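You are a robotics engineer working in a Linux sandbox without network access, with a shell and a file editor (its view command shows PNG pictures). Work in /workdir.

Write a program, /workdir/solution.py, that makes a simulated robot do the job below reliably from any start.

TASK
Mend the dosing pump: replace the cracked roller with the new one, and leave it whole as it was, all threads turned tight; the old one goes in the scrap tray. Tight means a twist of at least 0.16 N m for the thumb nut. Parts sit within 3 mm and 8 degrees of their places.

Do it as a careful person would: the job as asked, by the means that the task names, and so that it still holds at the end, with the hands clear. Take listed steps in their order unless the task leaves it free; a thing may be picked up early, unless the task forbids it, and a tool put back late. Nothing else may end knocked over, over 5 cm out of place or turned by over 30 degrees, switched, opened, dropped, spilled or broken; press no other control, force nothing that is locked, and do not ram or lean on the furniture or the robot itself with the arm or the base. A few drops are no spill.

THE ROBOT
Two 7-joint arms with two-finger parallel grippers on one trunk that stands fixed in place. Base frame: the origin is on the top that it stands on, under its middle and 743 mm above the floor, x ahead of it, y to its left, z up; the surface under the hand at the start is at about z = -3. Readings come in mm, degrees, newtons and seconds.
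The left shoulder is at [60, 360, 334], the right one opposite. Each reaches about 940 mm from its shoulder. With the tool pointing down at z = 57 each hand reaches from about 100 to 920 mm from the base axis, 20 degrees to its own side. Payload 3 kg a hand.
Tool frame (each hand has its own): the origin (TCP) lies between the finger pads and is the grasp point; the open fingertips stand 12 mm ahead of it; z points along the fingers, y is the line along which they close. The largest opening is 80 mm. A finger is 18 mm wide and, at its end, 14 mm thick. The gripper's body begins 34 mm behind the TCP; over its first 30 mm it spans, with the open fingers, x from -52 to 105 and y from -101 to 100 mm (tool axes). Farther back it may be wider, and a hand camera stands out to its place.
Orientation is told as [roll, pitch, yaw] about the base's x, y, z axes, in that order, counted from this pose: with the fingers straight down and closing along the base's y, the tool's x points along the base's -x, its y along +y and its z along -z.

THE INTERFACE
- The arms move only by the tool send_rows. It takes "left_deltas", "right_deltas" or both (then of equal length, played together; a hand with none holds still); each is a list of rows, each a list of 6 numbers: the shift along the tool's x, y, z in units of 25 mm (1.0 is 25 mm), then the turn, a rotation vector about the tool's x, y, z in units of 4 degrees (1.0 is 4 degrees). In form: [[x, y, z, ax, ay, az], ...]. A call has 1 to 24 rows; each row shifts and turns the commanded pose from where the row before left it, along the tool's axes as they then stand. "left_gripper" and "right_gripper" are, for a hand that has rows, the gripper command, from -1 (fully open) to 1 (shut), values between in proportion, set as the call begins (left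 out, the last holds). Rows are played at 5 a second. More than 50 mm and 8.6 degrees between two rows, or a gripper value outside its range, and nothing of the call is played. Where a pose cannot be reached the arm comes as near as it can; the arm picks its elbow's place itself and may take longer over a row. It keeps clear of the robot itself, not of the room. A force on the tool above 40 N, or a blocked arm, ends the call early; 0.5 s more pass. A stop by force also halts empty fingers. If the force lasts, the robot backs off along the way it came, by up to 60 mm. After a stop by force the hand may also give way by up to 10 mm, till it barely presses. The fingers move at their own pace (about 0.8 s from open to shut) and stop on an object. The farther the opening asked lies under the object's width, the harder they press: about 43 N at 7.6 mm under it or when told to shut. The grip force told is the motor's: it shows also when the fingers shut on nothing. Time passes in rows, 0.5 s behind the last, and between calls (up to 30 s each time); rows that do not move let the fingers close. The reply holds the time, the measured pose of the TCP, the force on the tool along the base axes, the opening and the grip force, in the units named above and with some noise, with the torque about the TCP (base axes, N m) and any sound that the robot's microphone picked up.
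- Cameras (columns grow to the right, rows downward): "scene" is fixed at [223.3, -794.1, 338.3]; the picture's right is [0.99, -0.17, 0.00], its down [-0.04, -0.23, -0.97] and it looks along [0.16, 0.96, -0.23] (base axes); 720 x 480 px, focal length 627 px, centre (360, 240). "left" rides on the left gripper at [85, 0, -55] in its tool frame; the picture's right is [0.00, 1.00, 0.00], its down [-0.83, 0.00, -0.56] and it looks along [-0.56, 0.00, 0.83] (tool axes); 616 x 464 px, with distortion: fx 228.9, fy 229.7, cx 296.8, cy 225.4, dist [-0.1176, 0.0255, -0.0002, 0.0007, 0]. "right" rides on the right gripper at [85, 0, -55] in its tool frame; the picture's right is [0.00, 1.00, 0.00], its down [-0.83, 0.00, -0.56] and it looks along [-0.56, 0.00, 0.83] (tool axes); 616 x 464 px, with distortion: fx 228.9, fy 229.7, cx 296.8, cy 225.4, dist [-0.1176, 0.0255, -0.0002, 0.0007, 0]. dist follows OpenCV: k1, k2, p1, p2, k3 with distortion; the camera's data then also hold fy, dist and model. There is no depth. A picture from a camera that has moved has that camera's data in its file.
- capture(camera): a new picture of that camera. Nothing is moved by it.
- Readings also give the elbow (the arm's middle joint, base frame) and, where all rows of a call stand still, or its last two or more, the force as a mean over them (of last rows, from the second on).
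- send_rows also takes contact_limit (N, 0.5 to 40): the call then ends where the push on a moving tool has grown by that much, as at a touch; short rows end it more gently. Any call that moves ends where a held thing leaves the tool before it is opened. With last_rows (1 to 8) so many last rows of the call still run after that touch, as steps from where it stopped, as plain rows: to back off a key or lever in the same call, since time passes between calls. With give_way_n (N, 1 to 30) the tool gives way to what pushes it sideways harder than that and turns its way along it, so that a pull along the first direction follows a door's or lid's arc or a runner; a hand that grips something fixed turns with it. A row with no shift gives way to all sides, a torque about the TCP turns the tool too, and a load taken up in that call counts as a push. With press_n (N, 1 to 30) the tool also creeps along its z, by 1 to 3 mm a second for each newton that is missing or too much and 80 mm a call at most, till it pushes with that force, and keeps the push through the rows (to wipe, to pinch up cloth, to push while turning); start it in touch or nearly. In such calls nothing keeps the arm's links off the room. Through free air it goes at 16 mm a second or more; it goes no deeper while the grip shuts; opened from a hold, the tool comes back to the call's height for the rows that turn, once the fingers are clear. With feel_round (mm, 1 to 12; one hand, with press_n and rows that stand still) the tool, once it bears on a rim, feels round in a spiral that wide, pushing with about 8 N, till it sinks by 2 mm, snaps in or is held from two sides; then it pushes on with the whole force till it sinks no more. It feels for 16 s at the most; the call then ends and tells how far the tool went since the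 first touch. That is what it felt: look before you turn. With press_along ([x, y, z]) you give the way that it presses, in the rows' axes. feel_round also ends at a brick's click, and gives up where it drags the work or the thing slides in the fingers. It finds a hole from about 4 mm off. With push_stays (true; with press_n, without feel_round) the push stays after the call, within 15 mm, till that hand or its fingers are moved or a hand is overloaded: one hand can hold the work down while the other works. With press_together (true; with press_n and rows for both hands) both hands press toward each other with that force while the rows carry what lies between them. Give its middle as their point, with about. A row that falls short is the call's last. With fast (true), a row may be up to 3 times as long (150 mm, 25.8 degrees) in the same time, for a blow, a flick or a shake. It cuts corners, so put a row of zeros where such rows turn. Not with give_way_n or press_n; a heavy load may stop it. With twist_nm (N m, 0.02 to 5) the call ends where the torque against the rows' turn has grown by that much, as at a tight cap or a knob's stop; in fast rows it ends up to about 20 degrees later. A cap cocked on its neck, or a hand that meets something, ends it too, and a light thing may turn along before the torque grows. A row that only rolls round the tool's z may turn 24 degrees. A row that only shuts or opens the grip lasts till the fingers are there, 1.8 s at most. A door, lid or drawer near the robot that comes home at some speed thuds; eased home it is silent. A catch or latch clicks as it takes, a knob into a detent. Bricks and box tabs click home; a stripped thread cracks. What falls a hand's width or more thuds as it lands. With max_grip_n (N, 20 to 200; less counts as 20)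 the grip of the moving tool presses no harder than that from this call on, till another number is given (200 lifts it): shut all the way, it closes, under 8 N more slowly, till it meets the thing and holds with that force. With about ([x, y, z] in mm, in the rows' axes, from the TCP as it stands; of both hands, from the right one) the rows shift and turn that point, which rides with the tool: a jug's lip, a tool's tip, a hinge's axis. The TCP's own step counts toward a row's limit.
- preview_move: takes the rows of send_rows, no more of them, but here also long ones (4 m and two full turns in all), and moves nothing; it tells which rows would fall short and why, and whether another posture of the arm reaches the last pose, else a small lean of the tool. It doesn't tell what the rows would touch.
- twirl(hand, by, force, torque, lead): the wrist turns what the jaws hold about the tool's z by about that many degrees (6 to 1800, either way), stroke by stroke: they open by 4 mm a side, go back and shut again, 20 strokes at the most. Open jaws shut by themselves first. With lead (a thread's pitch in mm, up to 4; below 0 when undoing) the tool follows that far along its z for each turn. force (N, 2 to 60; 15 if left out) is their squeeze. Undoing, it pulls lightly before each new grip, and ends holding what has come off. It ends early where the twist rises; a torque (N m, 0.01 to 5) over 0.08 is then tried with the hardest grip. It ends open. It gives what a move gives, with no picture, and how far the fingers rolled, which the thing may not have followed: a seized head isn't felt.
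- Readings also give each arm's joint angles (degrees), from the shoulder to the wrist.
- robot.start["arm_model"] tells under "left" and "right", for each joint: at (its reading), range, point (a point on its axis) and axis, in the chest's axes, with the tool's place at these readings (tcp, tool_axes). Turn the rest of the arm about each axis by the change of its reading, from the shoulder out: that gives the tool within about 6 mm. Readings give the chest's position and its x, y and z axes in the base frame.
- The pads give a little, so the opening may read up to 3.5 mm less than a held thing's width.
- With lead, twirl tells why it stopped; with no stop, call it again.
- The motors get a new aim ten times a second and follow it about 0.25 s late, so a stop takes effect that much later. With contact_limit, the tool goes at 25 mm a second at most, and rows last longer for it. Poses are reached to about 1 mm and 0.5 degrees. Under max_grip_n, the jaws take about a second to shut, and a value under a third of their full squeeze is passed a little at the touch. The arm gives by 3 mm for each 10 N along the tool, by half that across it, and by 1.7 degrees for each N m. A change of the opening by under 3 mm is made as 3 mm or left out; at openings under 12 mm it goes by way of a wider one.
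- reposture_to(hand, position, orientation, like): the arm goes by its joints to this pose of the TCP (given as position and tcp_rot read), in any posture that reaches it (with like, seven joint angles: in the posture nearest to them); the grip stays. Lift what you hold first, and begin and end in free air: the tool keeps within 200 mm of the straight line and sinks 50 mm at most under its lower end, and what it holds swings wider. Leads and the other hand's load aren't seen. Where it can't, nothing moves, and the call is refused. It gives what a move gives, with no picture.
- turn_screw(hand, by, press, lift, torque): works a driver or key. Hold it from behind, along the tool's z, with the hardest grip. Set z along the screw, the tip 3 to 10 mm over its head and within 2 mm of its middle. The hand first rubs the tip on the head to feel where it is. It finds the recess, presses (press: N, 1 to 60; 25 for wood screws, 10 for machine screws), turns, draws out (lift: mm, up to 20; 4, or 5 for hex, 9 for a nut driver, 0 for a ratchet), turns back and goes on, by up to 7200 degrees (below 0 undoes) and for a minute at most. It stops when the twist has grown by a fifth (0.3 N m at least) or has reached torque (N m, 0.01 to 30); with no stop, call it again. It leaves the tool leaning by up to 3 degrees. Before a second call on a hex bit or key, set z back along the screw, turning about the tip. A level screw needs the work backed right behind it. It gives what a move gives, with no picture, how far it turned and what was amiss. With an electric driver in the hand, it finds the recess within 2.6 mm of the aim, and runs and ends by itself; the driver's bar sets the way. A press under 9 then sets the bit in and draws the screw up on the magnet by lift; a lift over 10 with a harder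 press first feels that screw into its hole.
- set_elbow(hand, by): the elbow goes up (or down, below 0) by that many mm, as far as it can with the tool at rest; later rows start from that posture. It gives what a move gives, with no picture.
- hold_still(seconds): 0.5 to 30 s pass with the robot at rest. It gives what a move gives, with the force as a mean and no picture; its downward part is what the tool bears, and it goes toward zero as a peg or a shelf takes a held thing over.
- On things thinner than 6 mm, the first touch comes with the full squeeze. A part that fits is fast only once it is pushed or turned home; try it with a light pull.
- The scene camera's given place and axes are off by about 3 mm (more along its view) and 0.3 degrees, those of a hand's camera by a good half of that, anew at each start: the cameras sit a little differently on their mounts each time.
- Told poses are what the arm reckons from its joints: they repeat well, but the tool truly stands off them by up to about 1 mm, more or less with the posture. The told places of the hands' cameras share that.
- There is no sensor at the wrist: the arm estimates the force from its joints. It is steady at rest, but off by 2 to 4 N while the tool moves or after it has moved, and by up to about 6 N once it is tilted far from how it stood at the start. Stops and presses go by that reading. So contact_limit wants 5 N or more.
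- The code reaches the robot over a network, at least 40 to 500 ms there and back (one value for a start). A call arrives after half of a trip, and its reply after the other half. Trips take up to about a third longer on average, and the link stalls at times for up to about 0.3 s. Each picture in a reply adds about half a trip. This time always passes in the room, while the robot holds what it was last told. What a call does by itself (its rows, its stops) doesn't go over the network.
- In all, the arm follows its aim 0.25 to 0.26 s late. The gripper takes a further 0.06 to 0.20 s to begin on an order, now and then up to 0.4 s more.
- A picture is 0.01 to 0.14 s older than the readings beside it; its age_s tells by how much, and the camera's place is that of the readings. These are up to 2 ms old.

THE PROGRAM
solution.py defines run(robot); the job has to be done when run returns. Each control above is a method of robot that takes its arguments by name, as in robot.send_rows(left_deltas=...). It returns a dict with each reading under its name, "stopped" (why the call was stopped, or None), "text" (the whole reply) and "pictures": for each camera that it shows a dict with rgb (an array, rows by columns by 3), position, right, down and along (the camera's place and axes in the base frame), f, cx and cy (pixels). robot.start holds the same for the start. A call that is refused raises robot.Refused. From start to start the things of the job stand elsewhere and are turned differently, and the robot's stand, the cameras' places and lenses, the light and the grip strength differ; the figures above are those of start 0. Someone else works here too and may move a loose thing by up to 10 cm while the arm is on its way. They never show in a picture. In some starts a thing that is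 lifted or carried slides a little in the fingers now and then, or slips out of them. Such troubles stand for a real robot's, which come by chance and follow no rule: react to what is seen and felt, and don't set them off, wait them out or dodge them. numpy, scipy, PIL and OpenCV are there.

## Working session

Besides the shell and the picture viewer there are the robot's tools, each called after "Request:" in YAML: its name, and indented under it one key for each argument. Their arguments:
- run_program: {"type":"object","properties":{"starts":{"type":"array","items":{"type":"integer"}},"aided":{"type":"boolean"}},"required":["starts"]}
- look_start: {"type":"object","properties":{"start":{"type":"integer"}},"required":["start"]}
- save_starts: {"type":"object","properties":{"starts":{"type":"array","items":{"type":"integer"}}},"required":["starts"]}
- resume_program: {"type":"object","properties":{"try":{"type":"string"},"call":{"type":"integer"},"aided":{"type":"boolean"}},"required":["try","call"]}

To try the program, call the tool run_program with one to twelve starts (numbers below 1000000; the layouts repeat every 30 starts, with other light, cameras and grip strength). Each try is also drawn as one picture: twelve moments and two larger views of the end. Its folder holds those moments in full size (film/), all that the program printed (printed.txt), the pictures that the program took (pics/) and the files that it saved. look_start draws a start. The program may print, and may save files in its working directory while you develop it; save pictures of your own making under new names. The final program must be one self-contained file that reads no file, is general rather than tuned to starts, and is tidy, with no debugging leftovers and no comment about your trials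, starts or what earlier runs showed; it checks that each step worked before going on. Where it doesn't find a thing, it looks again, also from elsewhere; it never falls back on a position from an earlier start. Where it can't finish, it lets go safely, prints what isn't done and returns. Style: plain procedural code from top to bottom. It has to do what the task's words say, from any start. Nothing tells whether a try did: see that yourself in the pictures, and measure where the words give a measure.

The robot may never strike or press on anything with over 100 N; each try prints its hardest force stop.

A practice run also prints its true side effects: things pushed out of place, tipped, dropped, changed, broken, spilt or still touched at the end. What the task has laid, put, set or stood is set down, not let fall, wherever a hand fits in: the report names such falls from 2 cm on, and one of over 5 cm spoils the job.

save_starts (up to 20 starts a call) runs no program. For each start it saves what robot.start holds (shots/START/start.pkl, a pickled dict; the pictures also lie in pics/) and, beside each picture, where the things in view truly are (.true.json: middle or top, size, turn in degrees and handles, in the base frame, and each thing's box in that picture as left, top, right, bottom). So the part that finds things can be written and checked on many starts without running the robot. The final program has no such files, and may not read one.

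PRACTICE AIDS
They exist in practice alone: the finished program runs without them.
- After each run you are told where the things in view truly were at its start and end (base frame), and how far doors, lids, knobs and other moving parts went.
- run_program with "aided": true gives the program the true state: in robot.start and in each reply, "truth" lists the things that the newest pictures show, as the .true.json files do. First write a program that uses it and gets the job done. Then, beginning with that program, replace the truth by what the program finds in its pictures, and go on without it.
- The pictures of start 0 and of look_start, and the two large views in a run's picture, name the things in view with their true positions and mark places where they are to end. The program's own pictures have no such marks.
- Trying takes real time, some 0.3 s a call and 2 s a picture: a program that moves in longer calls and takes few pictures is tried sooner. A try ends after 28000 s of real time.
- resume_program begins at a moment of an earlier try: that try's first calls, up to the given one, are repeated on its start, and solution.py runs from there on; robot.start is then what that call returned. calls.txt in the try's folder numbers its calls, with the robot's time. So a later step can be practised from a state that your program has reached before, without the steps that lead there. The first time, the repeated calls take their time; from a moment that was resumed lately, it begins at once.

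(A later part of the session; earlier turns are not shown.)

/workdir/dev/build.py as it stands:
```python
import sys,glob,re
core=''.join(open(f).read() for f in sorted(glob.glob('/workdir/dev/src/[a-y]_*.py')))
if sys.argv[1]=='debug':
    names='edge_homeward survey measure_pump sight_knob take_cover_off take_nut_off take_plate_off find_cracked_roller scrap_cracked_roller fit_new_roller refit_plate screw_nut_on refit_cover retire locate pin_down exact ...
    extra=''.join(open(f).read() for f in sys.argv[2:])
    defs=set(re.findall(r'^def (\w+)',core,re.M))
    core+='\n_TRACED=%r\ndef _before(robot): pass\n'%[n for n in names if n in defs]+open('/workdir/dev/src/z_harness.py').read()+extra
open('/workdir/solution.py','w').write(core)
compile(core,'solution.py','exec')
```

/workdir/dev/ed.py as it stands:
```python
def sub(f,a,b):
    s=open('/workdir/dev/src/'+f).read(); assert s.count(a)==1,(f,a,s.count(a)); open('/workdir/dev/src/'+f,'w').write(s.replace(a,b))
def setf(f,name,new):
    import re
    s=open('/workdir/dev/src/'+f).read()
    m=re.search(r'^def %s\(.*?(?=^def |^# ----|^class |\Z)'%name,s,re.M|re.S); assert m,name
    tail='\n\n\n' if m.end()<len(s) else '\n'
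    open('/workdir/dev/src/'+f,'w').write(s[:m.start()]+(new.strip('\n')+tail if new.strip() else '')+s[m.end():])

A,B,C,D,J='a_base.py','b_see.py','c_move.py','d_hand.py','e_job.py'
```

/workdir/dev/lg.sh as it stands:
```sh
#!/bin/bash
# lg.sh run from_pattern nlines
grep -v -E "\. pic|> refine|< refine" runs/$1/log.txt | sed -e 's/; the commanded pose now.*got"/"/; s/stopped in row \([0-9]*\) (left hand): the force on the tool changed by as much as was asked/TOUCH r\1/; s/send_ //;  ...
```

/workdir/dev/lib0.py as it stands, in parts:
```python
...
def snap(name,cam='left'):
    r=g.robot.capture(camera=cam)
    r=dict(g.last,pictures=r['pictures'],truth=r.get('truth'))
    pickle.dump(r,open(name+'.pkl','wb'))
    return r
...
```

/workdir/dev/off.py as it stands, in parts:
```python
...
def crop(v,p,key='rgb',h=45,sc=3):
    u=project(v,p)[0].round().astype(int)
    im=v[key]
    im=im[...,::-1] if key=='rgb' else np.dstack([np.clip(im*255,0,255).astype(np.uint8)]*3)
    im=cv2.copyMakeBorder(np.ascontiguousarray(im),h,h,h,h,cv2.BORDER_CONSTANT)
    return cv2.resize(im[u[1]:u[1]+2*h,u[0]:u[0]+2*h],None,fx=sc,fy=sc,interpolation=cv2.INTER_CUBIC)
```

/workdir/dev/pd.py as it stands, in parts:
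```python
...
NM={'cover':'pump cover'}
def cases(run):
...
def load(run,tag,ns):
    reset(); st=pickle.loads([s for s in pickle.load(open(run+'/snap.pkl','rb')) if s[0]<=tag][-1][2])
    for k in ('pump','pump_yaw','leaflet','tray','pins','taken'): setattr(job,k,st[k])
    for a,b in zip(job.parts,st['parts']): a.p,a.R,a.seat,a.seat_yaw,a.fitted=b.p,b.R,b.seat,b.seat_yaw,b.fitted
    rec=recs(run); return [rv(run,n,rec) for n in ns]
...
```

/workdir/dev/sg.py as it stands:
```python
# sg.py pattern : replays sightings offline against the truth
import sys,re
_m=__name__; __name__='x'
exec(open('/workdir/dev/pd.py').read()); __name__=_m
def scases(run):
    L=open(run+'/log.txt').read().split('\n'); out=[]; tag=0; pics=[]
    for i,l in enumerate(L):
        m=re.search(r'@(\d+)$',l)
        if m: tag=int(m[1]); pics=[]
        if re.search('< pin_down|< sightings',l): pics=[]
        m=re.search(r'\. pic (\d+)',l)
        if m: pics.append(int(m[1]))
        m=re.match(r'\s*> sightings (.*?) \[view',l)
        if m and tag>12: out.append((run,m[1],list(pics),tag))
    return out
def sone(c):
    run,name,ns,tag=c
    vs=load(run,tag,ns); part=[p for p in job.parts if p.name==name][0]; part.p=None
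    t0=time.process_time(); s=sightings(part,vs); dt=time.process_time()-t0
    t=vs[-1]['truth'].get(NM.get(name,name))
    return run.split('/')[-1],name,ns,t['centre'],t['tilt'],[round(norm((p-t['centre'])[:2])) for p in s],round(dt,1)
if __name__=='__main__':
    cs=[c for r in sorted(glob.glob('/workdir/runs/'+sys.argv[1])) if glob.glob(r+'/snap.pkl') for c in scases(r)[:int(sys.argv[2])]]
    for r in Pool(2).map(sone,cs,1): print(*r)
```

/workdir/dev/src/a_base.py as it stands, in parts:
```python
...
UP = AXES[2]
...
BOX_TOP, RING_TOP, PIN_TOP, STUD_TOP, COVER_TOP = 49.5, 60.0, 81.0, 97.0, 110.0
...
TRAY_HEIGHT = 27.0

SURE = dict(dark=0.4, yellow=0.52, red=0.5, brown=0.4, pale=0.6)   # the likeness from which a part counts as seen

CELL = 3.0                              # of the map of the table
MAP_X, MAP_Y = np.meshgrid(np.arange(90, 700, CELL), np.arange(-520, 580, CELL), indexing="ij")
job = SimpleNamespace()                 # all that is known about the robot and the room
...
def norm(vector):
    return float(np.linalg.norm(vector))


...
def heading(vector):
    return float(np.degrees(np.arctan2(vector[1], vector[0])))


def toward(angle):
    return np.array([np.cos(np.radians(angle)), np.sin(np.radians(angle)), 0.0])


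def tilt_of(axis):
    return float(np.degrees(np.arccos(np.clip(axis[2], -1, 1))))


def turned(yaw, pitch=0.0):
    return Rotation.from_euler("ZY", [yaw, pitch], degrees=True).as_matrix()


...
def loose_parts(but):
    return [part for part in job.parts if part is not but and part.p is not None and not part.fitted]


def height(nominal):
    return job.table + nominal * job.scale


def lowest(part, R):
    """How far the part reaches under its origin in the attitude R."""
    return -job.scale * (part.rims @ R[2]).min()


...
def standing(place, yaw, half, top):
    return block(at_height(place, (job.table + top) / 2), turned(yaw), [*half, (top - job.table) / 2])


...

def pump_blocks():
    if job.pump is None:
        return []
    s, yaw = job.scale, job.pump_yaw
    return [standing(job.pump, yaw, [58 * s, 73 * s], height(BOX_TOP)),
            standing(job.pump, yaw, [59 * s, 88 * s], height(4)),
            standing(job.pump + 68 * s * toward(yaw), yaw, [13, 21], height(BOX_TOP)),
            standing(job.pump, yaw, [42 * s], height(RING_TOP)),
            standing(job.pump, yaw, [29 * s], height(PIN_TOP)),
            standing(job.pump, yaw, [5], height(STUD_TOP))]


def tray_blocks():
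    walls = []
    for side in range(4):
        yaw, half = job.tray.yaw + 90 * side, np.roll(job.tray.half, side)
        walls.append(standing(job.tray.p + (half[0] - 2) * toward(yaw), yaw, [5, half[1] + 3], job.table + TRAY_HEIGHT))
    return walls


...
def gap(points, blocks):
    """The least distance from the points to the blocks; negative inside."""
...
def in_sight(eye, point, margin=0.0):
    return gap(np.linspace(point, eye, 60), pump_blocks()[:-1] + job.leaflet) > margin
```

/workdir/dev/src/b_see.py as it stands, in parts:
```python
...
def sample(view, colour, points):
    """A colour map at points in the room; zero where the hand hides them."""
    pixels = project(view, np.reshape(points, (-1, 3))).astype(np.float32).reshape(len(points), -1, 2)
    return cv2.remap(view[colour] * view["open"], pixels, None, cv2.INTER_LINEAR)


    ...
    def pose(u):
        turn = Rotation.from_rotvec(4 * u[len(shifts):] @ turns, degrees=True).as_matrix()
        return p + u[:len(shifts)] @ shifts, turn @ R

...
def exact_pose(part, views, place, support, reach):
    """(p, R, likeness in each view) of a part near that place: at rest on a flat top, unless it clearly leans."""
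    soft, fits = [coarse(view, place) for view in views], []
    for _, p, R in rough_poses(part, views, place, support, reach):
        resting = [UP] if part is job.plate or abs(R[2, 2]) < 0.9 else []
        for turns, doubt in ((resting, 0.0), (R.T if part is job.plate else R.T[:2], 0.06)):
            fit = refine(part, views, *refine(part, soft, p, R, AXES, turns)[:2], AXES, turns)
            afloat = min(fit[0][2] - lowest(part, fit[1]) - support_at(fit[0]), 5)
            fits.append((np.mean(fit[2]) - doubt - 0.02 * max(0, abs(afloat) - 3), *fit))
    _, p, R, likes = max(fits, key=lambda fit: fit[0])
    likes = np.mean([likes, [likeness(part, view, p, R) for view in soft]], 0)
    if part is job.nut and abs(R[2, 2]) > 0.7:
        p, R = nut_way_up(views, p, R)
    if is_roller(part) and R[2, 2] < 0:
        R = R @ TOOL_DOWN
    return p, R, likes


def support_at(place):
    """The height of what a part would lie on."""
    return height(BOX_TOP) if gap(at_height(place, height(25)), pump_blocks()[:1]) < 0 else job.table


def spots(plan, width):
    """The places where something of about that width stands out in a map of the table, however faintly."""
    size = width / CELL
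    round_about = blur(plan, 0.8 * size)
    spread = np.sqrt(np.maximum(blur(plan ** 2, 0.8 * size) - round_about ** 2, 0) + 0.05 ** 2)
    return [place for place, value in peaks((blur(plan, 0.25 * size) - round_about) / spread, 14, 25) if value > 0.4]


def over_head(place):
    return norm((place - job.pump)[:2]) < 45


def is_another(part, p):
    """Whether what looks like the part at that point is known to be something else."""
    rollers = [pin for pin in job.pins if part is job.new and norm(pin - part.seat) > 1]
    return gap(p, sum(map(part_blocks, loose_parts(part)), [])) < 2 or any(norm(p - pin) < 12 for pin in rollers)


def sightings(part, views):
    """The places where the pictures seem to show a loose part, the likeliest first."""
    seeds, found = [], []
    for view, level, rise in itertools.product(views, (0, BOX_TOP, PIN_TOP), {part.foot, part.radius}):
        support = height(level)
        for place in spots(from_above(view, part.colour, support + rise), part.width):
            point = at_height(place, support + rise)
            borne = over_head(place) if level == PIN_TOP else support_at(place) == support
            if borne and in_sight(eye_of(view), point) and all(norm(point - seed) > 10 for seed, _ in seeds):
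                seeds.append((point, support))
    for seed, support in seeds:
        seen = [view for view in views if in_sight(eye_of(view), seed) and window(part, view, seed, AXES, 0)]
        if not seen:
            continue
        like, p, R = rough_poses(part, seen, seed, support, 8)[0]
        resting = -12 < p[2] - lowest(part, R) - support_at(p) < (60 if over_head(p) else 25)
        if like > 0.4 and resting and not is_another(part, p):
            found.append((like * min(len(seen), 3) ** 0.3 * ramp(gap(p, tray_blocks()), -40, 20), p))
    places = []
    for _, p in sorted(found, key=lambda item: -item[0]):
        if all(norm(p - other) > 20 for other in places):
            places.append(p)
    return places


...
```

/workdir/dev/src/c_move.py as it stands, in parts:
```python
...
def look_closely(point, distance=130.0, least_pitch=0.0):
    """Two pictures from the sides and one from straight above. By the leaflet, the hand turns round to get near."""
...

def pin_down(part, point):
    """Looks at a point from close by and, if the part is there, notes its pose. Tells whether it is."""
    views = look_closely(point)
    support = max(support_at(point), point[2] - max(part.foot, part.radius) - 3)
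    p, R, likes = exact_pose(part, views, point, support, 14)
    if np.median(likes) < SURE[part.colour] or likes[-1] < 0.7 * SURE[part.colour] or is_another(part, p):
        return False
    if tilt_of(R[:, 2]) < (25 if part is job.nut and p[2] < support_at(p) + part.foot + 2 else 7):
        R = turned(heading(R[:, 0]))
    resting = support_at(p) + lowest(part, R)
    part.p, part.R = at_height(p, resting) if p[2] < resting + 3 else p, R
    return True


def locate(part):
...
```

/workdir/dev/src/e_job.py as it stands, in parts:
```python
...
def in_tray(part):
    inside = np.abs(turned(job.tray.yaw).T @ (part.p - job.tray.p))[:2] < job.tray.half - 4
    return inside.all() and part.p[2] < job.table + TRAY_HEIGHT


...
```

```bash
cd /workdir/dev && cat > /tmp/t16.py <<'E'
exec(open('/workdir/dev/pd.py').read().split("if __name__")[0])
run='/workdir/runs/047_start132'
cs=[c for c in cases(run) if 'cracked' in c[1]]
vs=load(run,cs[0][5],cs[0][4]+[26,27,28]); p=np.array([346,116,5.])
ims=[np.hstack([crop(v,p,k,h=42,sc=2) for v in vs]) for k in ('rgb','brown')]
c=cs[-1]
vs=load(c[0],c[5],c[4]); p=np.array([257,-117,19.])
ims.append(np.hstack([crop(v,p,k,h=42,sc=2) for k in ('rgb','brown') for v in vs]))
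for r,n in (('036_start103',24),('040_start103',47)):
    c=[c for c in cases('/workdir/runs/'+r) if c[4][0]==n][0]; vs=load(c[0],c[5],c[4]); p=np.array(vs[-1]['truth']['cracked roller']['centre'])
    ims.append(np.hstack([crop(v,p,k,h=42,sc=2) for k in ('rgb','brown') for v in vs]))
cv2.imwrite('/tmp/m.png',np.vstack(ims))
E
python /tmp/t16.py
```

```text
(no output)
```

View /tmp/m.png

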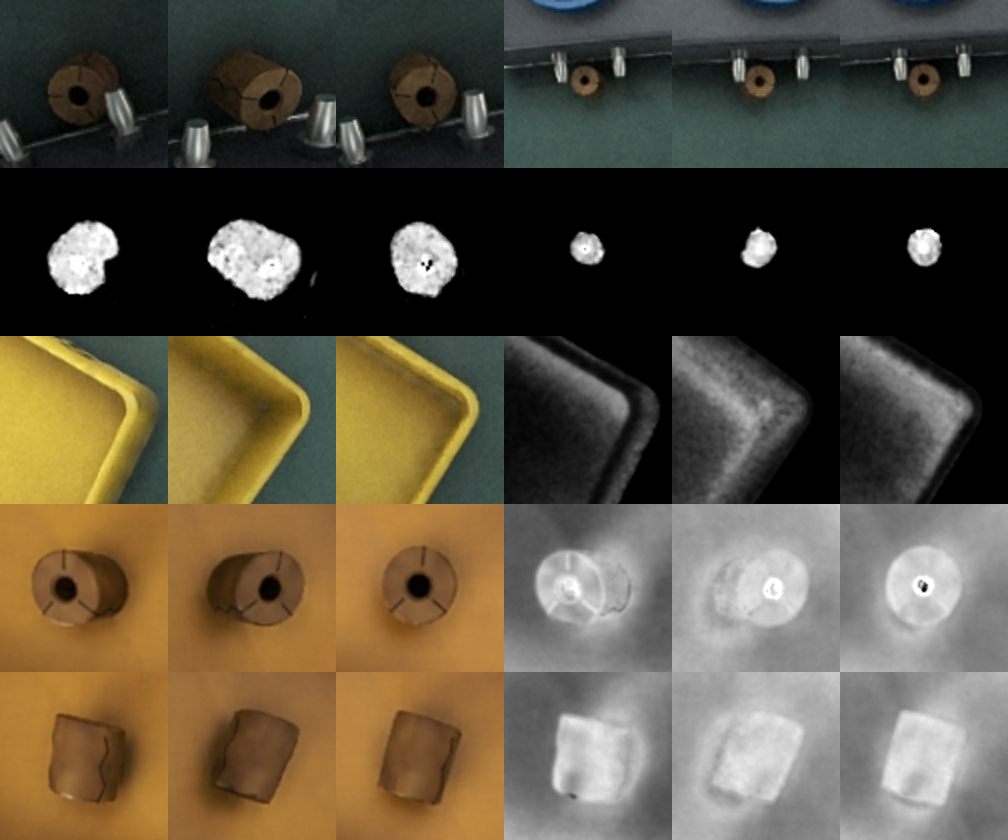

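```bash
cd /workdir/dev && cat > /tmp/t17.py <<'E'
exec(open('/workdir/dev/pd.py').read().split("if __name__")[0])
def two(c):
    run,name,pt,sup,ns,tag,old=c
    try: vs=load(run,tag,ns)
    except Exception as e: return None
    part=[p for p in job.parts if p.name==name][0]
    p,R,l=exact_pose(part,vs,pt,sup,14)
    t=vs[-1]['truth'].get(NM.get(name,name))
    pts=(p+0.6*job.scale*part.rims@R.T)[None]
    fill=[np.median(sample(v,part.colour,pts)) for v in vs]
    return run[-12:],name,ns[0],norm((p-t['centre'])[:2]),t['tilt'],np.round(l,2),np.round(fill,2),round(p[2]-lowest(part,R)-support_at(p),1),round(gap(p,tray_blocks())),is_another(part,p)
cs=[]
for pat in ('04[0-7]_*','03[5-9]_*'):
    for r in sorted(glob.glob('/workdir/runs/'+pat)):
        if glob.glob(r+'/snap.pkl'):
            cs+=[c for c in cases(r) if 'cracked' in c[1]][:16]
print(len(cs))
res=[r for r in Pool(2).map(two,cs,1) if r]; pickle.dump(res,open('/tmp/t17.pkl','wb'))
T=[r for r in res if r[3]<6]; F=[r for r in res if r[3]>=6]
print('true',len(T)); [print(r[0],r[2],round(r[3]),*r[4:]) for r in sorted(T,key=lambda r:np.median(r[6]))[:6]+sorted(T,key=lambda r:np.median(r[5]))[:6]+sorted(T,key=lambda r:-r[7])[:6]]
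print('false',len(F)); [print(r[0],r[2],round(r[3]),*r[4:]) for r in sorted(F,key=lambda r:-np.median(r[5]))[:16]]
E
time python /tmp/t17.py
```

```text
170
true 98
040_start101 36 1 90 [0. 0. 0.] [0. 0. 0.] 0.0 150 False
038_start112 24 0 0 [0.75 0.71 0.78] [0.71 0.76 0.7 ] 1.2 42 False
/035_start67 77 2 90 [0.73 0.77 0.81] [0.72 0.85 0.72] -1.3 46 False
/035_start67 40 2 90 [0.74 0.76 0.83] [0.71 0.86 0.75] -1.1 37 False
/035_start67 63 2 90 [0.72 0.78 0.83] [0.7  0.85 0.75] -1.3 46 False
/035_start67 49 2 90 [0.76 0.79 0.82] [0.75 0.85 0.76] -1.3 46 False
040_start101 36 1 90 [0. 0. 0.] [0. 0. 0.] 0.0 150 False
042_start128 30 1 0 [0.43 0.41 0.54] [0.83 0.92 0.83] 4.0 213 False
042_start128 34 1 0 [0.43 0.37 0.53] [0.81 0.9  0.83] 4.1 222 False
036_start103 24 0 0 [0.47 0.34 0.61] [0.75 0.83 0.82] 2.5 41 False
040_start103 47 1 90 [0.5  0.42 0.59] [0.82 0.82 0.82] 2.9 40 False
042_start123 44 2 0 [0.51 0.56 0.61] [1. 1. 1.] 4.4 219 False
/035_start64 44 3 90 [0.78 0.87 0.93] [1. 1. 1.] 5.0 144 False
/035_start64 58 3 90 [0.81 0.8  0.91] [1. 1. 1.] 5.0 145 False
/035_start64 72 3 90 [0.8  0.87 0.92] [1. 1. 1.] 4.8 144 False
042_start123 40 2 0 [0.51 0.57 0.6 ] [1. 1. 1.] 4.6 208 False
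042_start123 44 2 0 [0.51 0.56 0.61] [1. 1. 1.] 4.4 219 False
042_start128 34 1 0 [0.43 0.37 0.53] [0.81 0.9  0.83] 4.1 222 False
false 72
041_start124 46 249 0 [0.73 0.84 0.95] [0.93 0.9  0.92] -0.8 267 False
041_start124 42 249 0 [0.73 0.81 0.95] [0.92 0.9  0.91] -1.1 256 False
042_start129 42 281 0 [0.76 0.77 0.85] [0.91 1.   0.89] 1.7 41 False
041_start124 51 280 0 [0.71 0.68 0.72] [0.85 0.92 0.88] 2.5 37 False
/035_start56 35 37 38 [0.6  0.53 0.89] [0.87 0.88 0.9 ] -2.6 39 False
/035_start56 31 37 38 [0.59 0.53 0.88] [0.86 0.88 0.89] -2.6 39 False
040_start101 106 253 90 [0.48 0.49 0.48] [0.69 0.73 0.68] -3.3 376 True
040_start101 129 250 90 [0.45 0.45 0.44] [0.57 0.59 0.54] -1.4 373 True
040_start101 64 250 90 [0.45 0.44 0.44] [0.72 0.67 0.69] -1.0 373 True
047_start132 96 250 0 [0.42 0.24 0.49] [0.21 0.37 0.44] 14.3 10 False
040_start101 87 249 90 [0.39 0.39 0.4 ] [0.71 0.75 0.75] -0.0 372 True
047_start132 71 323 0 [0.24 0.39 0.48] [0.34 0.24 0.33] 14.7 4 False
040_start102 87 815 0 [0.32 0.38 0.41] [0.53 1.   0.7 ] -3.9 251 False
040_start102 80 815 0 [0.28 0.36 0.36] [0.51 1.   0.63] -0.6 252 True
040_start102 104 837 0 [0.37 0.35 0.16] [0.67 0.35 0.67] 2.3 249 True
040_start102 111 814 0 [0.34 0.35 0.4 ] [0.53 1.   0.72] -5.1 251 False
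real	1m38.644s
user	3m8.740s
sys	0m3.626s
```

```bash
cd /workdir/dev && cat > /tmp/p75.py <<'E'
exec(open('ed.py').read())
setf(C,'pin_down','''
def pin_down(part, point):
    """Looks at a point from close by and, if the part is there, notes its pose. Tells whether it is."""
    views = look_closely(point)
    support = max(support_at(point), point[2] - max(part.foot, part.radius) - 3)
    p, R, likes = exact_pose(part, views, point, support, 14)
    sure = SURE[part.colour] if afloat(part, p, R) < 8 or over_head(p) else SURE_AFLOAT
    if np.median(likes) < sure or likes[-1] < 0.7 * sure or is_another(part, p):
        return False
    if tilt_of(R[:, 2]) < (25 if part is job.nut and p[2] < support_at(p) + part.foot + 2 else 7):
        R = turned(heading(R[:, 0]))
    part.p, part.R = p - afloat(part, p, R) * UP if afloat(part, p, R) < 3 else p, R
    return True
''')
sub(B,'''            afloat = min(fit[0][2] - lowest(part, fit[1]) - support_at(fit[0]), 5)
            fits.append((np.mean(fit[2]) - doubt - 0.02 * max(0, abs(afloat) - 3), *fit))
''','''            off_support = abs(min(afloat(part, *fit[:2]), 5))
            fits.append((np.mean(fit[2]) - doubt - 0.02 * max(0, off_support - 3), *fit))
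''')
sub(B,'''def spots(plan, width):''','''def afloat(part, p, R):
    """How far a part in that pose is from resting on the table or on the pump's box."""
    return p[2] - lowest(part, R) - support_at(p)


def spots(plan, width):''')
sub(B,'-12 < p[2] - lowest(part, R) - support_at(p) < (60','-12 < afloat(part, p, R) < (60')
sub(B,'loose_parts(part)), [])) < 2','loose_parts(part)), [])) < 4')
sub(A,'''counts as seen
''','''counts as seen
SURE_AFLOAT = 0.62                      # the same, for a part that seems to rest on nothing
''')
setf(A,'pump_blocks','''
def pump_blocks():
    """Box, flange, ring and rotor; then the hose nozzles and the stud, which are too thin to hide anything."""
    if job.pump is None:
        return []
    s, yaw = job.scale, job.pump_yaw
    return [standing(job.pump, yaw, [58 * s, 73 * s], height(BOX_TOP)),
            standing(job.pump, yaw, [59 * s, 88 * s], height(4)),
            standing(job.pump, yaw, [42 * s], height(RING_TOP)),
            standing(job.pump, yaw, [29 * s], height(PIN_TOP)),
            standing(job.pump + 68 * s * toward(yaw), yaw, [13, 21], height(BOX_TOP)),
            standing(job.pump, yaw, [5], height(STUD_TOP))]
''')
sub(A,'pump_blocks()[:-1] + job.leaflet','pump_blocks()[:4] + job.leaflet')
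sub(J,'inside.all() and part.p[2] < job.table + TRAY_HEIGHT','inside.all() and afloat(part, part.p, part.R) < 11')
E
python /tmp/p75.py; python sg.py '047_start132' 2; python - <<'E'
import pickle,numpy as np
res=pickle.load(open('/tmp/t17.pkl','rb'))
a=[r[7] for r in res if r[3]<6 and 25<r[8]<50]; print(len(a),np.percentile(a,[0,10,50,90,100]))
E
./lg.sh 047_start133 "DROP cracked" 75 1 150 | grep -v "^>"
```

```text
047_start132 cracked roller [26, 27, 28] [346.0, 116.0, 5.0] 0 [2] 1.0
047_start132 cracked roller [29, 30, 31, 32] [346.0, 116.0, 5.0] 0 [3] 1.1
59 [-5.9  -2.58  2.3   3.02  3.7 ]
## DROP cracked roller [572.0, 191.3, 32.0]
. 153 363s R 1 {'gripper': -0.12} [573.0, 190.6, 31.0] [-0.1, -27.8, -4.4]  F [-2.0, 0.0, -1.0] w 44.8   
. 154 364s R hold_ 0 {'seconds': 1.0} [573.0, 190.6, 31.0] [-0.1, -27.8, -4.4]  F [-2.0, 0.0, -1.0] w 44.8 T0.03  
!! TROUBLE the cracked roller has slipped (test)
!! TROUBLE the cracked roller has slipped (test)
. 155 367s R 10  [571.9, 190.3, 60.9] [-0.1, -27.8, -4.4]  F [2.0, 0.0, -1.0] w 44.8   
. 156 369s R 9  [571.9, 190.7, 349.8] [0.0, -27.9, -4.3]  F [-1.0, 2.0, 0.0] w 44.8   
. 157 372s R 10  [329.7, -30.3, 350.2] [0.2, -0.4, 0.3]  F [0.0, 0.0, 0.0] w 44.8   
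. 158 373s R repos 0  [330.0, -30.4, 350.1] [0.0, -0.3, -0.1]  F [1.0, 1.0, -2.0] w 44.8   
. 159 374s R 1  [329.8, -30.1, 350.2] [0.0, -0.3, -0.1]  F [-0.0, 1.0, -1.0] w 44.8   
. 160 379s R 24  [476.0, 135.4, 350.3] [0.0, -0.4, 163.5]  F [1.0, 1.0, -0.0] w 44.8   
. 161 380s R 1  [481.8, 142.3, 349.6] [0.0, -0.5, 170.1]  F [-0.0, -1.0, 1.0] w 44.8   
. 162 382s R 8  [481.1, 142.7, 82.7] [0.0, -0.5, 169.9]  F [-2.0, 0.0, 2.0] w 44.8   
. 164 384s R 4  [503.3, 270.5, 83.0] [0.2, -0.4, 169.9]  F [-1.0, -1.0, 2.0] w 44.8   
. 166 385s R 2  [492.8, 205.2, 82.3] [-0.4, 0.1, 170.0]  F [-1.0, 0.0, 0.0] w 44.8   
< exact_pose [[584.7, 182.4, 9.2],R(t90.0 y39.0),[0.2, 0.1, 0.1]] 
< pin_down False EST cracked roller [577.1, 191.0, 7.9] err [-17.9, 1.0, 0.9] truetilt 0
. 168 388s R 5  [493.0, 205.3, 222.8] [0.0, 0.1, 170.0]  F [-0.0, 0.0, 1.0] w 44.8   
. 169 391s R 24  [558.5, 227.8, 222.8] [-0.1, 10.1, 89.2]  F [-2.0, -1.0, 0.0] w 44.8  ['right hand out of reach, approached as far as the arm can: ro
. 170 393s R 6  [528.7, 175.7, 252.3] [-0.1, 10.1, 89.3]  F [1.0, 1.0, 1.0] w 44.8   
. 171 394s R 13  [556.9, 196.3, 252.7] [-0.1, 13.3, 65.4]  F [-1.0, -1.0, 0.0] w 44.8  ['right hand out of reach, approached as far as the arm can: ro
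. 172 396s R 6  [504.3, 165.8, 282.7] [-0.1, 13.3, 65.4]  F [0.0, 0.0, 0.0] w 44.8   
. 173 398s R 10  [538.0, 189.4, 282.2] [-0.3, 15.4, 48.0]  F [-2.0, -1.0, 2.0] w 44.8  ['right hand out of reach, approached as far as the arm can: ro
. 174 400s R 6  [507.8, 136.3, 312.2] [0.3, 15.4, 48.2]  F [-1.0, 1.0, -1.0] w 44.8   
. 175 401s R 7  [541.4, 168.4, 313.4] [0.4, 17.2, 35.5]  F [-2.0, 0.0, -0.0] w 44.8  ['right hand out of reach, approached as far as the arm can: row 
. 177 402s R 6  [543.4, 165.7, 311.9] [0.4, 17.5, 34.4]  F [-3.0, 2.0, 0.0] w 44.8  ['right hand out of reach, approached as far as the arm can: row 1
. 178 404s R 6  [490.6, 136.2, 342.2] [-0.1, 17.3, 34.2]  F [-2.0, -0.0, 2.0] w 44.8   
. 179 405s R 5  [564.1, 129.9, 341.7] [0.0, 19.7, 16.9]  F [-1.0, 3.0, 1.0] w 44.8  ['right hand out of reach, approached as far as the arm can: row 3
. 180 407s R 6  [511.2, 100.1, 342.1] [-0.1, 19.8, 16.9]  F [-0.0, 2.0, 0.0] w 44.8   
. 181 409s R 4  [582.3, 113.5, 340.7] [0.0, 20.8, 7.1]  F [-1.0, 1.0, 1.0] w 44.8  ['right hand out of reach, approached as far as the arm can: row 3 
. 182 411s R 6  [529.6, 83.5, 341.0] [0.0, 20.9, 7.1]  F [-1.0, -0.0, -0.0] w 44.8   
. 183 412s R 4  [589.6, 106.9, 340.7] [-0.1, 21.5, 2.7]  F [-2.0, 1.0, -1.0] w 44.8  ['right hand out of reach, approached as far as the arm can: row 
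. 185 413s R 3  [589.1, 107.7, 340.6] [-0.1, 21.5, 2.7]  F [-1.0, 2.0, -0.0] w 44.8  ['right hand out of reach, approached as far as the arm can: row 
. 186 415s R 6  [536.7, 77.6, 340.2] [-0.1, 21.5, 2.7]  F [-0.0, 2.0, -1.0] w 44.8   
. 187 417s R 5  [577.9, 124.2, 339.5] [0.1, 21.7, 1.9]  F [-1.0, 2.0, 1.0] w 44.8  ['right hand out of reach, approached as far as the arm can: row 3 
. 188 418s R 6  [525.7, 94.4, 339.7] [0.2, 21.7, 1.9]  F [-1.0, 2.0, -1.0] w 44.8   
. 189 420s R 5  [570.7, 133.6, 339.4] [-0.2, 21.6, 0.6]  F [-1.0, 1.0, 0.0] w 44.8  ['right hand out of reach, approached as far as the arm can: row 3
. 190 422s R 6  [518.3, 103.0, 339.5] [0.3, 21.8, 0.7]  F [-1.0, 2.0, 1.0] w 44.8   
. 191 424s R 5  [567.1, 139.9, 339.2] [0.2, 21.9, 0.7]  F [-2.0, 0.0, -0.0] w 44.8  ['right hand out of reach, approached as far as the arm can: row 3
< sightings [[595.2, 189.3, 7.7],[469.0, 69.3, 5.8],[304.9, -105.3, 13.5],[385.8, -98.7, 11.9]] 
. 193 426s R 24  [562.7, 139.0, 338.7] [0.1, 20.8, 7.3]  F [-1.0, 1.0, 0.0] w 44.8  ['right hand out of reach, approached as far as the arm can: row 2
. 194 428s R 6  [511.4, 108.9, 338.7] [-0.1, 20.9, 7.3]  F [-1.0, 2.0, -0.0] w 44.8   
. 195 434s R 24  [500.4, 139.0, 338.2] [0.1, 0.0, 170.1]  F [-1.0, -2.0, -0.0] w 44.8   
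. 196 436s R 8  [500.5, 140.2, 82.4] [0.1, 0.0, 169.9]  F [-1.0, -1.0, -1.0] w 44.8   
. 198 438s R 4  [521.9, 267.8, 82.7] [0.3, -0.1, 169.9]  F [-1.0, 2.0, 1.0] w 44.8   
. 200 439s R 2  [511.8, 203.5, 83.1] [-0.1, 0.1, 169.9]  F [-1.0, 1.0, -2.0] w 44.8   
< exact_pose [[594.2, 190.0, 5.0],R(t0.0 y0.6),[0.7, 0.7, 0.9]] 
< pin_down True EST cracked roller [594.2, 190.0, 7.3] err [-0.8, 0.0, 0.3] truetilt 0
. 202 441s R 1  [511.0, 203.5, 105.8] [0.1, 0.0, 169.9]  F [0.0, 2.0, 0.0] w 44.8   
. 203 446s R 23  [398.7, -127.6, 106.1] [0.3, 10.6, 13.4]  F [-1.0, 1.0, -1.0] w 44.8   
< find_tray True 
. 205 449s R 7  [398.7, -127.5, 350.6] [0.2, 10.7, 13.6]  F [0.0, 2.0, 0.0] w 44.8   
. 206 451s R 11  [499.8, -450.5, 349.4] [0.1, 0.3, 0.0]  F [0.0, 1.0, -1.0] w 44.8   
. 207 453s R 6  [500.3, -449.5, 559.8] [-0.1, 0.1, 0.1]  F [0.0, 0.0, -1.0] w 44.8   
```

```bash
cd /workdir/dev && cp -r src src_bak7 && python build.py debug
```

```text
(no output)
```

Request:
run_program:
  starts: [220,221,222,223,224,225,226,227,228,229]
  aided: true

```text
start 220: the program ran to its end; ended at 919 s after 403 calls; force stops 0; side effects: none; picture: runs/048_start220/film.png
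truly, at the start (base frame, mm): pump roller middle [373.0, -42.0, 52.0], turned -86.0 degrees; pump roller middle [371.0, -11.0, 52.0], turned -86.0 degrees; rotor plate middle [359.0, -28.0, 69.0], turned -86.0 degrees; thumb nut middle [363.0, -27.0, 82.0], turned -86.0 degrees; pump cover middle [363.0, -27.0, 75.0], turned -86.0 degrees; cracked roller middle [345.0, -29.0, 52.0], turned -86.0 degrees; scrap top [381.0, -307.0, -5.0], turned -89.0 degrees; leaflet middle [577.0, -89.0, 132.0], turned -86.0 degrees; scrap tray middle [381.0, -307.0, 5.0], turned -89.0 degrees
truly, at the end (base frame, mm): new roller middle [345.0, -29.0, 52.0], turned -97.0 degrees; pump roller middle [373.0, -42.0, 52.0], turned -86.0 degrees; pump roller middle [371.0, -11.0, 52.0], turned -86.0 degrees; rotor plate middle [359.0, -27.0, 69.0], turned -86.0 degrees; thumb nut middle [363.0, -27.0, 82.0], turned 85.0 degrees; pump cover middle [363.0, -27.0, 75.0], turned -86.0 degrees; cracked roller middle [381.0, -307.0, 5.0], turned -91.0 degrees; scrap top [381.0, -307.0, -5.0], turned -89.0 degrees; leaflet middle [577.0, -89.0, 132.0], turned -86.0 degrees; scrap tray middle [381.0, -307.0, 5.0], turned -89.0 degrees
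The pump is mended.
clock 918.5 cpu 29

start 221: the program ran to its end; ended at 692 s after 361 calls; force stops 0; side effects: none; picture: runs/048_start221/film.png
truly, at the start (base frame, mm): new roller middle [401.0, 152.0, 8.0], turned 134.0 degrees; pump roller middle [293.0, 80.0, 58.0], turned -92.0 degrees; rotor plate middle [280.0, 96.0, 76.0], turned -92.0 degrees; thumb nut middle [284.0, 96.0, 88.0], turned -92.0 degrees; pump cover middle [284.0, 96.0, 82.0], turned -92.0 degrees; cracked roller middle [267.0, 96.0, 58.0], turned -92.0 degrees; scrap top [276.0, -184.0, 2.0], turned -95.0 degrees; leaflet middle [590.0, 23.0, 122.0], turned -77.0 degrees
truly, at the end (base frame, mm): new roller middle [267.0, 97.0, 58.0], turned 133.0 degrees; pump roller middle [293.0, 80.0, 58.0], turned -92.0 degrees; pump roller middle [293.0, 111.0, 58.0], turned -92.0 degrees; rotor plate middle [280.0, 96.0, 76.0], turned -92.0 degrees; thumb nut middle [284.0, 96.0, 88.0], turned 5.0 degrees; pump cover middle [284.0, 96.0, 82.0], turned -92.0 degrees; cracked roller middle [272.0, -183.0, 12.0], turned -119.0 degrees; scrap top [276.0, -184.0, 2.0], turned -95.0 degrees; leaflet middle [590.0, 23.0, 122.0], turned -77.0 degrees; scrap tray middle [276.0, -184.0, 12.0], turned -95.0 degrees
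The pump is mended.
clock 691.5 cpu 27

start 222: the program ran to its end; ended at 811 s after 377 calls; force stops 0; side effects: none; picture: runs/048_start222/film.png
truly, at the start (base frame, mm): new roller middle [147.0, 118.0, 5.0], turned 95.0 degrees; pump roller middle [284.0, 103.0, 56.0], turned -87.0 degrees; pump roller middle [282.0, 134.0, 56.0], turned -87.0 degrees; rotor plate middle [269.0, 117.0, 73.0], turned -87.0 degrees; thumb nut middle [274.0, 118.0, 86.0], turned -87.0 degrees; pump cover middle [274.0, 118.0, 79.0], turned -87.0 degrees; cracked roller middle [256.0, 117.0, 56.0], turned -87.0 degrees; scrap top [290.0, -162.0, -1.0], turned -90.0 degrees; leaflet middle [559.0, 53.0, 127.0], turned -69.0 degrees
truly, at the end (base frame, mm): new roller middle [256.0, 117.0, 56.0], turned 100.0 degrees; pump roller middle [284.0, 103.0, 56.0], turned -87.0 degrees; pump roller middle [282.0, 134.0, 56.0], turned -87.0 degrees; rotor plate middle [270.0, 118.0, 73.0], turned -87.0 degrees; thumb nut middle [274.0, 118.0, 86.0], turned -17.0 degrees; pump cover middle [274.0, 118.0, 79.0], turned -87.0 degrees; cracked roller middle [286.0, -162.0, 9.0], turned -90.0 degrees; scrap top [290.0, -162.0, -1.0], turned -90.0 degrees; leaflet middle [559.0, 53.0, 127.0], turned -69.0 degrees; scrap tray middle [290.0, -162.0, 8.0], turned -90.0 degrees
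The pump is mended.
clock 810.9 cpu 27

start 223: the program ran to its end; ended at 927 s after 391 calls; force stops 0; side effects: none; picture: runs/048_start223/film.png
truly, at the start (base frame, mm): new roller middle [216.0, 103.0, 7.0], turned 57.0 degrees; pump roller middle [366.0, 118.0, 57.0], turned -93.0 degrees; pump roller middle [367.0, 149.0, 57.0], turned -93.0 degrees; rotor plate middle [353.0, 134.0, 75.0], turned -93.0 degrees; thumb nut middle [358.0, 134.0, 88.0], turned -93.0 degrees; pump cover middle [358.0, 134.0, 81.0], turned -93.0 degrees; cracked roller middle [340.0, 135.0, 57.0], turned -93.0 degrees; scrap top [342.0, -146.0, 0.0], turned -96.0 degrees; leaflet middle [696.0, 114.0, 126.0], turned -94.0 degrees; scrap tray middle [342.0, -146.0, 10.0], turned -96.0 degrees
truly, at the end (base frame, mm): new roller middle [340.0, 135.0, 57.0], turned 41.0 degrees; pump roller middle [366.0, 118.0, 57.0], turned -93.0 degrees; pump roller middle [368.0, 149.0, 57.0], turned -93.0 degrees; rotor plate middle [353.0, 134.0, 75.0], turned -93.0 degrees; thumb nut middle [358.0, 134.0, 88.0], turned -16.0 degrees; pump cover middle [358.0, 134.0, 81.0], turned -94.0 degrees; cracked roller middle [342.0, -145.0, 11.0], turned -90.0 degrees; scrap top [342.0, -146.0, 0.0], turned -96.0 degrees; leaflet middle [696.0, 114.0, 126.0], turned -94.0 degrees; scrap tray middle [342.0, -146.0, 10.0], turned -96.0 degrees
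The pump is mended.
clock 927.1 cpu 39

start 224: the program ran to its end; ended at 1028 s after 436 calls; force stops 0; side effects: none; picture: runs/048_start224/film.png
truly, at the start (base frame, mm): new roller middle [362.0, 312.0, 7.0], turned -153.0 degrees; pump roller middle [350.0, -18.0, 61.0], turned -96.0 degrees; pump roller middle [354.0, 14.0, 61.0], turned -96.0 degrees; rotor plate middle [338.0, 0.0, 80.0], turned -96.0 degrees; thumb nut middle [343.0, -1.0, 93.0], turned -96.0 degrees; pump cover middle [343.0, -1.0, 86.0], turned -96.0 degrees; cracked roller middle [324.0, 1.0, 61.0], turned -96.0 degrees; scrap top [312.0, -279.0, 0.0], turned -99.0 degrees; leaflet middle [568.0, 26.0, 130.0], turned -113.0 degrees
truly, at the end (base frame, mm): new roller middle [324.0, 1.0, 61.0], turned 141.0 degrees; pump roller middle [350.0, -18.0, 61.0], turned -96.0 degrees; pump roller middle [354.0, 14.0, 61.0], turned -96.0 degrees; rotor plate middle [338.0, 0.0, 80.0], turned -97.0 degrees; thumb nut middle [343.0, -1.0, 93.0], turned -143.0 degrees; pump cover middle [343.0, -1.0, 86.0], turned -96.0 degrees; cracked roller middle [312.0, -279.0, 11.0], turned -90.0 degrees; scrap top [312.0, -279.0, 0.0], turned -99.0 degrees; leaflet middle [568.0, 26.0, 130.0], turned -113.0 degrees; scrap tray middle [312.0, -279.0, 10.0], turned -99.0 degrees
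The pump is mended.
clock 1027.6 cpu 36

start 225: the program ran to its end; ended at 819 s after 394 calls; force stops 0; side effects: none; picture: runs/048_start225/film.png
truly, at the start (base frame, mm): new roller middle [267.0, -36.0, 7.0], turned 20.0 degrees; pump roller middle [326.0, 42.0, 58.0], turned -93.0 degrees; pump roller middle [327.0, 75.0, 58.0], turned -93.0 degrees; rotor plate middle [312.0, 59.0, 77.0], turned -93.0 degrees; thumb nut middle [317.0, 59.0, 91.0], turned -93.0 degrees; pump cover middle [317.0, 59.0, 83.0], turned -93.0 degrees; cracked roller middle [298.0, 60.0, 58.0], turned -93.0 degrees; scrap top [305.0, -221.0, -2.0], turned -96.0 degrees; leaflet middle [582.0, 125.0, 137.0], turned -82.0 degrees; scrap tray middle [305.0, -221.0, 7.0], turned -96.0 degrees
truly, at the end (base frame, mm): new roller middle [299.0, 60.0, 58.0], turned 110.0 degrees; pump roller middle [326.0, 42.0, 58.0], turned -93.0 degrees; pump roller middle [327.0, 75.0, 58.0], turned -93.0 degrees; rotor plate middle [312.0, 59.0, 77.0], turned -93.0 degrees; thumb nut middle [317.0, 59.0, 91.0], turned -68.0 degrees; pump cover middle [317.0, 59.0, 83.0], turned -93.0 degrees; cracked roller middle [304.0, -221.0, 9.0], turned -91.0 degrees; scrap top [305.0, -221.0, -2.0], turned -96.0 degrees; leaflet middle [582.0, 125.0, 137.0], turned -82.0 degrees; scrap tray middle [305.0, -221.0, 7.0], turned -96.0 degrees
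The pump is mended.
clock 818.6 cpu 31

start 226: the program ran to its end; ended at 906 s after 460 calls; force stops 0; side effects: none; picture: runs/048_start226/film.png
truly, at the start (base frame, mm): new roller middle [214.0, 144.0, 10.0], turned -96.0 degrees; pump roller middle [317.0, -3.0, 63.0], turned -94.0 degrees; rotor plate middle [302.0, -18.0, 82.0], turned -94.0 degrees; thumb nut middle [306.0, -18.0, 95.0], turned -94.0 degrees; pump cover middle [306.0, -18.0, 88.0], turned -94.0 degrees; cracked roller middle [288.0, -17.0, 63.0], turned -94.0 degrees; scrap top [286.0, -297.0, 4.0], turned -97.0 degrees; leaflet middle [559.0, -160.0, 137.0], turned -106.0 degrees; scrap tray middle [286.0, -297.0, 13.0], turned -97.0 degrees
truly, at the end (base frame, mm): new roller middle [288.0, -17.0, 63.0], turned -72.0 degrees; pump roller middle [314.0, -35.0, 63.0], turned -94.0 degrees; pump roller middle [317.0, -3.0, 63.0], turned -94.0 degrees; rotor plate middle [302.0, -17.0, 82.0], turned -96.0 degrees; thumb nut middle [306.0, -18.0, 95.0], turned -10.0 degrees; pump cover middle [306.0, -18.0, 88.0], turned -94.0 degrees; cracked roller middle [285.0, -298.0, 14.0], turned -74.0 degrees; scrap top [286.0, -297.0, 4.0], turned -97.0 degrees; leaflet middle [559.0, -160.0, 137.0], turned -106.0 degrees; scrap tray middle [286.0, -297.0, 13.0], turned -97.0 degrees
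Trying again: the fingers have missed the new roller.
The pump is mended.
clock 906.1 cpu 36

start 227: the program ran to its end; ended at 882 s after 438 calls; force stops 0; side effects: none; picture: runs/048_start227/film.png
truly, at the start (base frame, mm): new roller middle [265.0, 188.0, 8.0], turned -91.0 degrees; pump roller middle [351.0, 98.0, 60.0], turned -96.0 degrees; pump roller middle [354.0, 130.0, 60.0], turned -96.0 degrees; rotor plate middle [339.0, 115.0, 78.0], turned -96.0 degrees; thumb nut middle [343.0, 115.0, 91.0], turned -96.0 degrees; pump cover middle [343.0, 115.0, 84.0], turned -96.0 degrees; cracked roller middle [325.0, 117.0, 60.0], turned -96.0 degrees; scrap top [313.0, -163.0, 1.0], turned -99.0 degrees; leaflet middle [614.0, 165.0, 127.0], turned -116.0 degrees; scrap tray middle [313.0, -163.0, 11.0], turned -99.0 degrees
truly, at the end (base frame, mm): new roller middle [326.0, 117.0, 60.0], turned -97.0 degrees; pump roller middle [351.0, 98.0, 60.0], turned -96.0 degrees; pump roller middle [354.0, 130.0, 60.0], turned -96.0 degrees; rotor plate middle [339.0, 116.0, 78.0], turned -96.0 degrees; thumb nut middle [343.0, 115.0, 91.0], turned 157.0 degrees; pump cover middle [343.0, 115.0, 84.0], turned -97.0 degrees; cracked roller middle [312.0, -163.0, 12.0], turned -90.0 degrees; scrap top [313.0, -163.0, 1.0], turned -99.0 degrees; leaflet middle [614.0, 165.0, 127.0], turned -116.0 degrees; scrap tray middle [313.0, -163.0, 11.0], turned -99.0 degrees
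Trying again: the rotor plate doesn't go onto its seat.
The pump is mended.
clock 881.9 cpu 33

start 228: the program ran to its end; ended at 878 s after 370 calls; force stops 0; side effects: none; picture: runs/048_start228/film.png
truly, at the start (base frame, mm): new roller middle [214.0, 258.0, 1.0], turned 30.0 degrees; pump roller middle [259.0, 148.0, 52.0], turned -83.0 degrees; rotor plate middle [247.0, 131.0, 70.0], turned -83.0 degrees; thumb nut middle [252.0, 132.0, 83.0], turned -83.0 degrees; pump cover middle [252.0, 132.0, 76.0], turned -83.0 degrees; cracked roller middle [234.0, 130.0, 52.0], turned -83.0 degrees; scrap top [283.0, -147.0, -5.0], turned -86.0 degrees; leaflet middle [475.0, 160.0, 117.0], turned -86.0 degrees
truly, at the end (base frame, mm): new roller middle [234.0, 130.0, 52.0], turned -98.0 degrees; pump roller middle [262.0, 117.0, 52.0], turned -83.0 degrees; pump roller middle [259.0, 148.0, 52.0], turned -83.0 degrees; rotor plate middle [247.0, 131.0, 70.0], turned -83.0 degrees; thumb nut middle [252.0, 132.0, 83.0], turned -38.0 degrees; pump cover middle [252.0, 132.0, 76.0], turned -83.0 degrees; cracked roller middle [284.0, -146.0, 5.0], turned -91.0 degrees; scrap top [283.0, -147.0, -5.0], turned -86.0 degrees; leaflet middle [475.0, 160.0, 117.0], turned -86.0 degrees; scrap tray middle [283.0, -147.0, 4.0], turned -86.0 degrees
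The pump is mended.
clock 877.7 cpu 27

start 229: the program ran to its end; ended at 1628 s after 444 calls; force stops 0; side effects: none; picture: runs/048_start229/film.png
truly, at the start (base frame, mm): new roller middle [287.0, 298.0, 3.0], turned 80.0 degrees; pump roller middle [375.0, -1.0, 57.0], turned -83.0 degrees; pump roller middle [371.0, 31.0, 57.0], turned -83.0 degrees; rotor plate middle [359.0, 13.0, 76.0], turned -83.0 degrees; thumb nut middle [363.0, 14.0, 89.0], turned -83.0 degrees; pump cover middle [363.0, 14.0, 82.0], turned -83.0 degrees; cracked roller middle [345.0, 12.0, 57.0], turned -83.0 degrees; scrap top [396.0, -264.0, -4.0], turned -86.0 degrees; leaflet middle [613.0, -20.0, 128.0], turned -72.0 degrees; scrap tray middle [396.0, -264.0, 6.0], turned -86.0 degrees
truly, at the end (base frame, mm): new roller middle [345.0, 11.0, 57.0], turned -137.0 degrees; pump roller middle [375.0, -1.0, 57.0], turned -83.0 degrees; pump roller middle [371.0, 31.0, 57.0], turned -83.0 degrees; rotor plate middle [359.0, 13.0, 76.0], turned -84.0 degrees; thumb nut middle [363.0, 14.0, 89.0], turned 116.0 degrees; pump cover middle [363.0, 14.0, 82.0], turned -83.0 degrees; cracked roller middle [394.0, -264.0, 7.0], turned -90.0 degrees; scrap top [396.0, -264.0, -4.0], turned -86.0 degrees; leaflet middle [613.0, -20.0, 128.0], turned -72.0 degrees; scrap tray middle [396.0, -264.0, 6.0], turned -86.0 degrees
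Trying again: the thumb nut doesn't come off.
The pump is mended.
clock 1627.9 cpu 31
```

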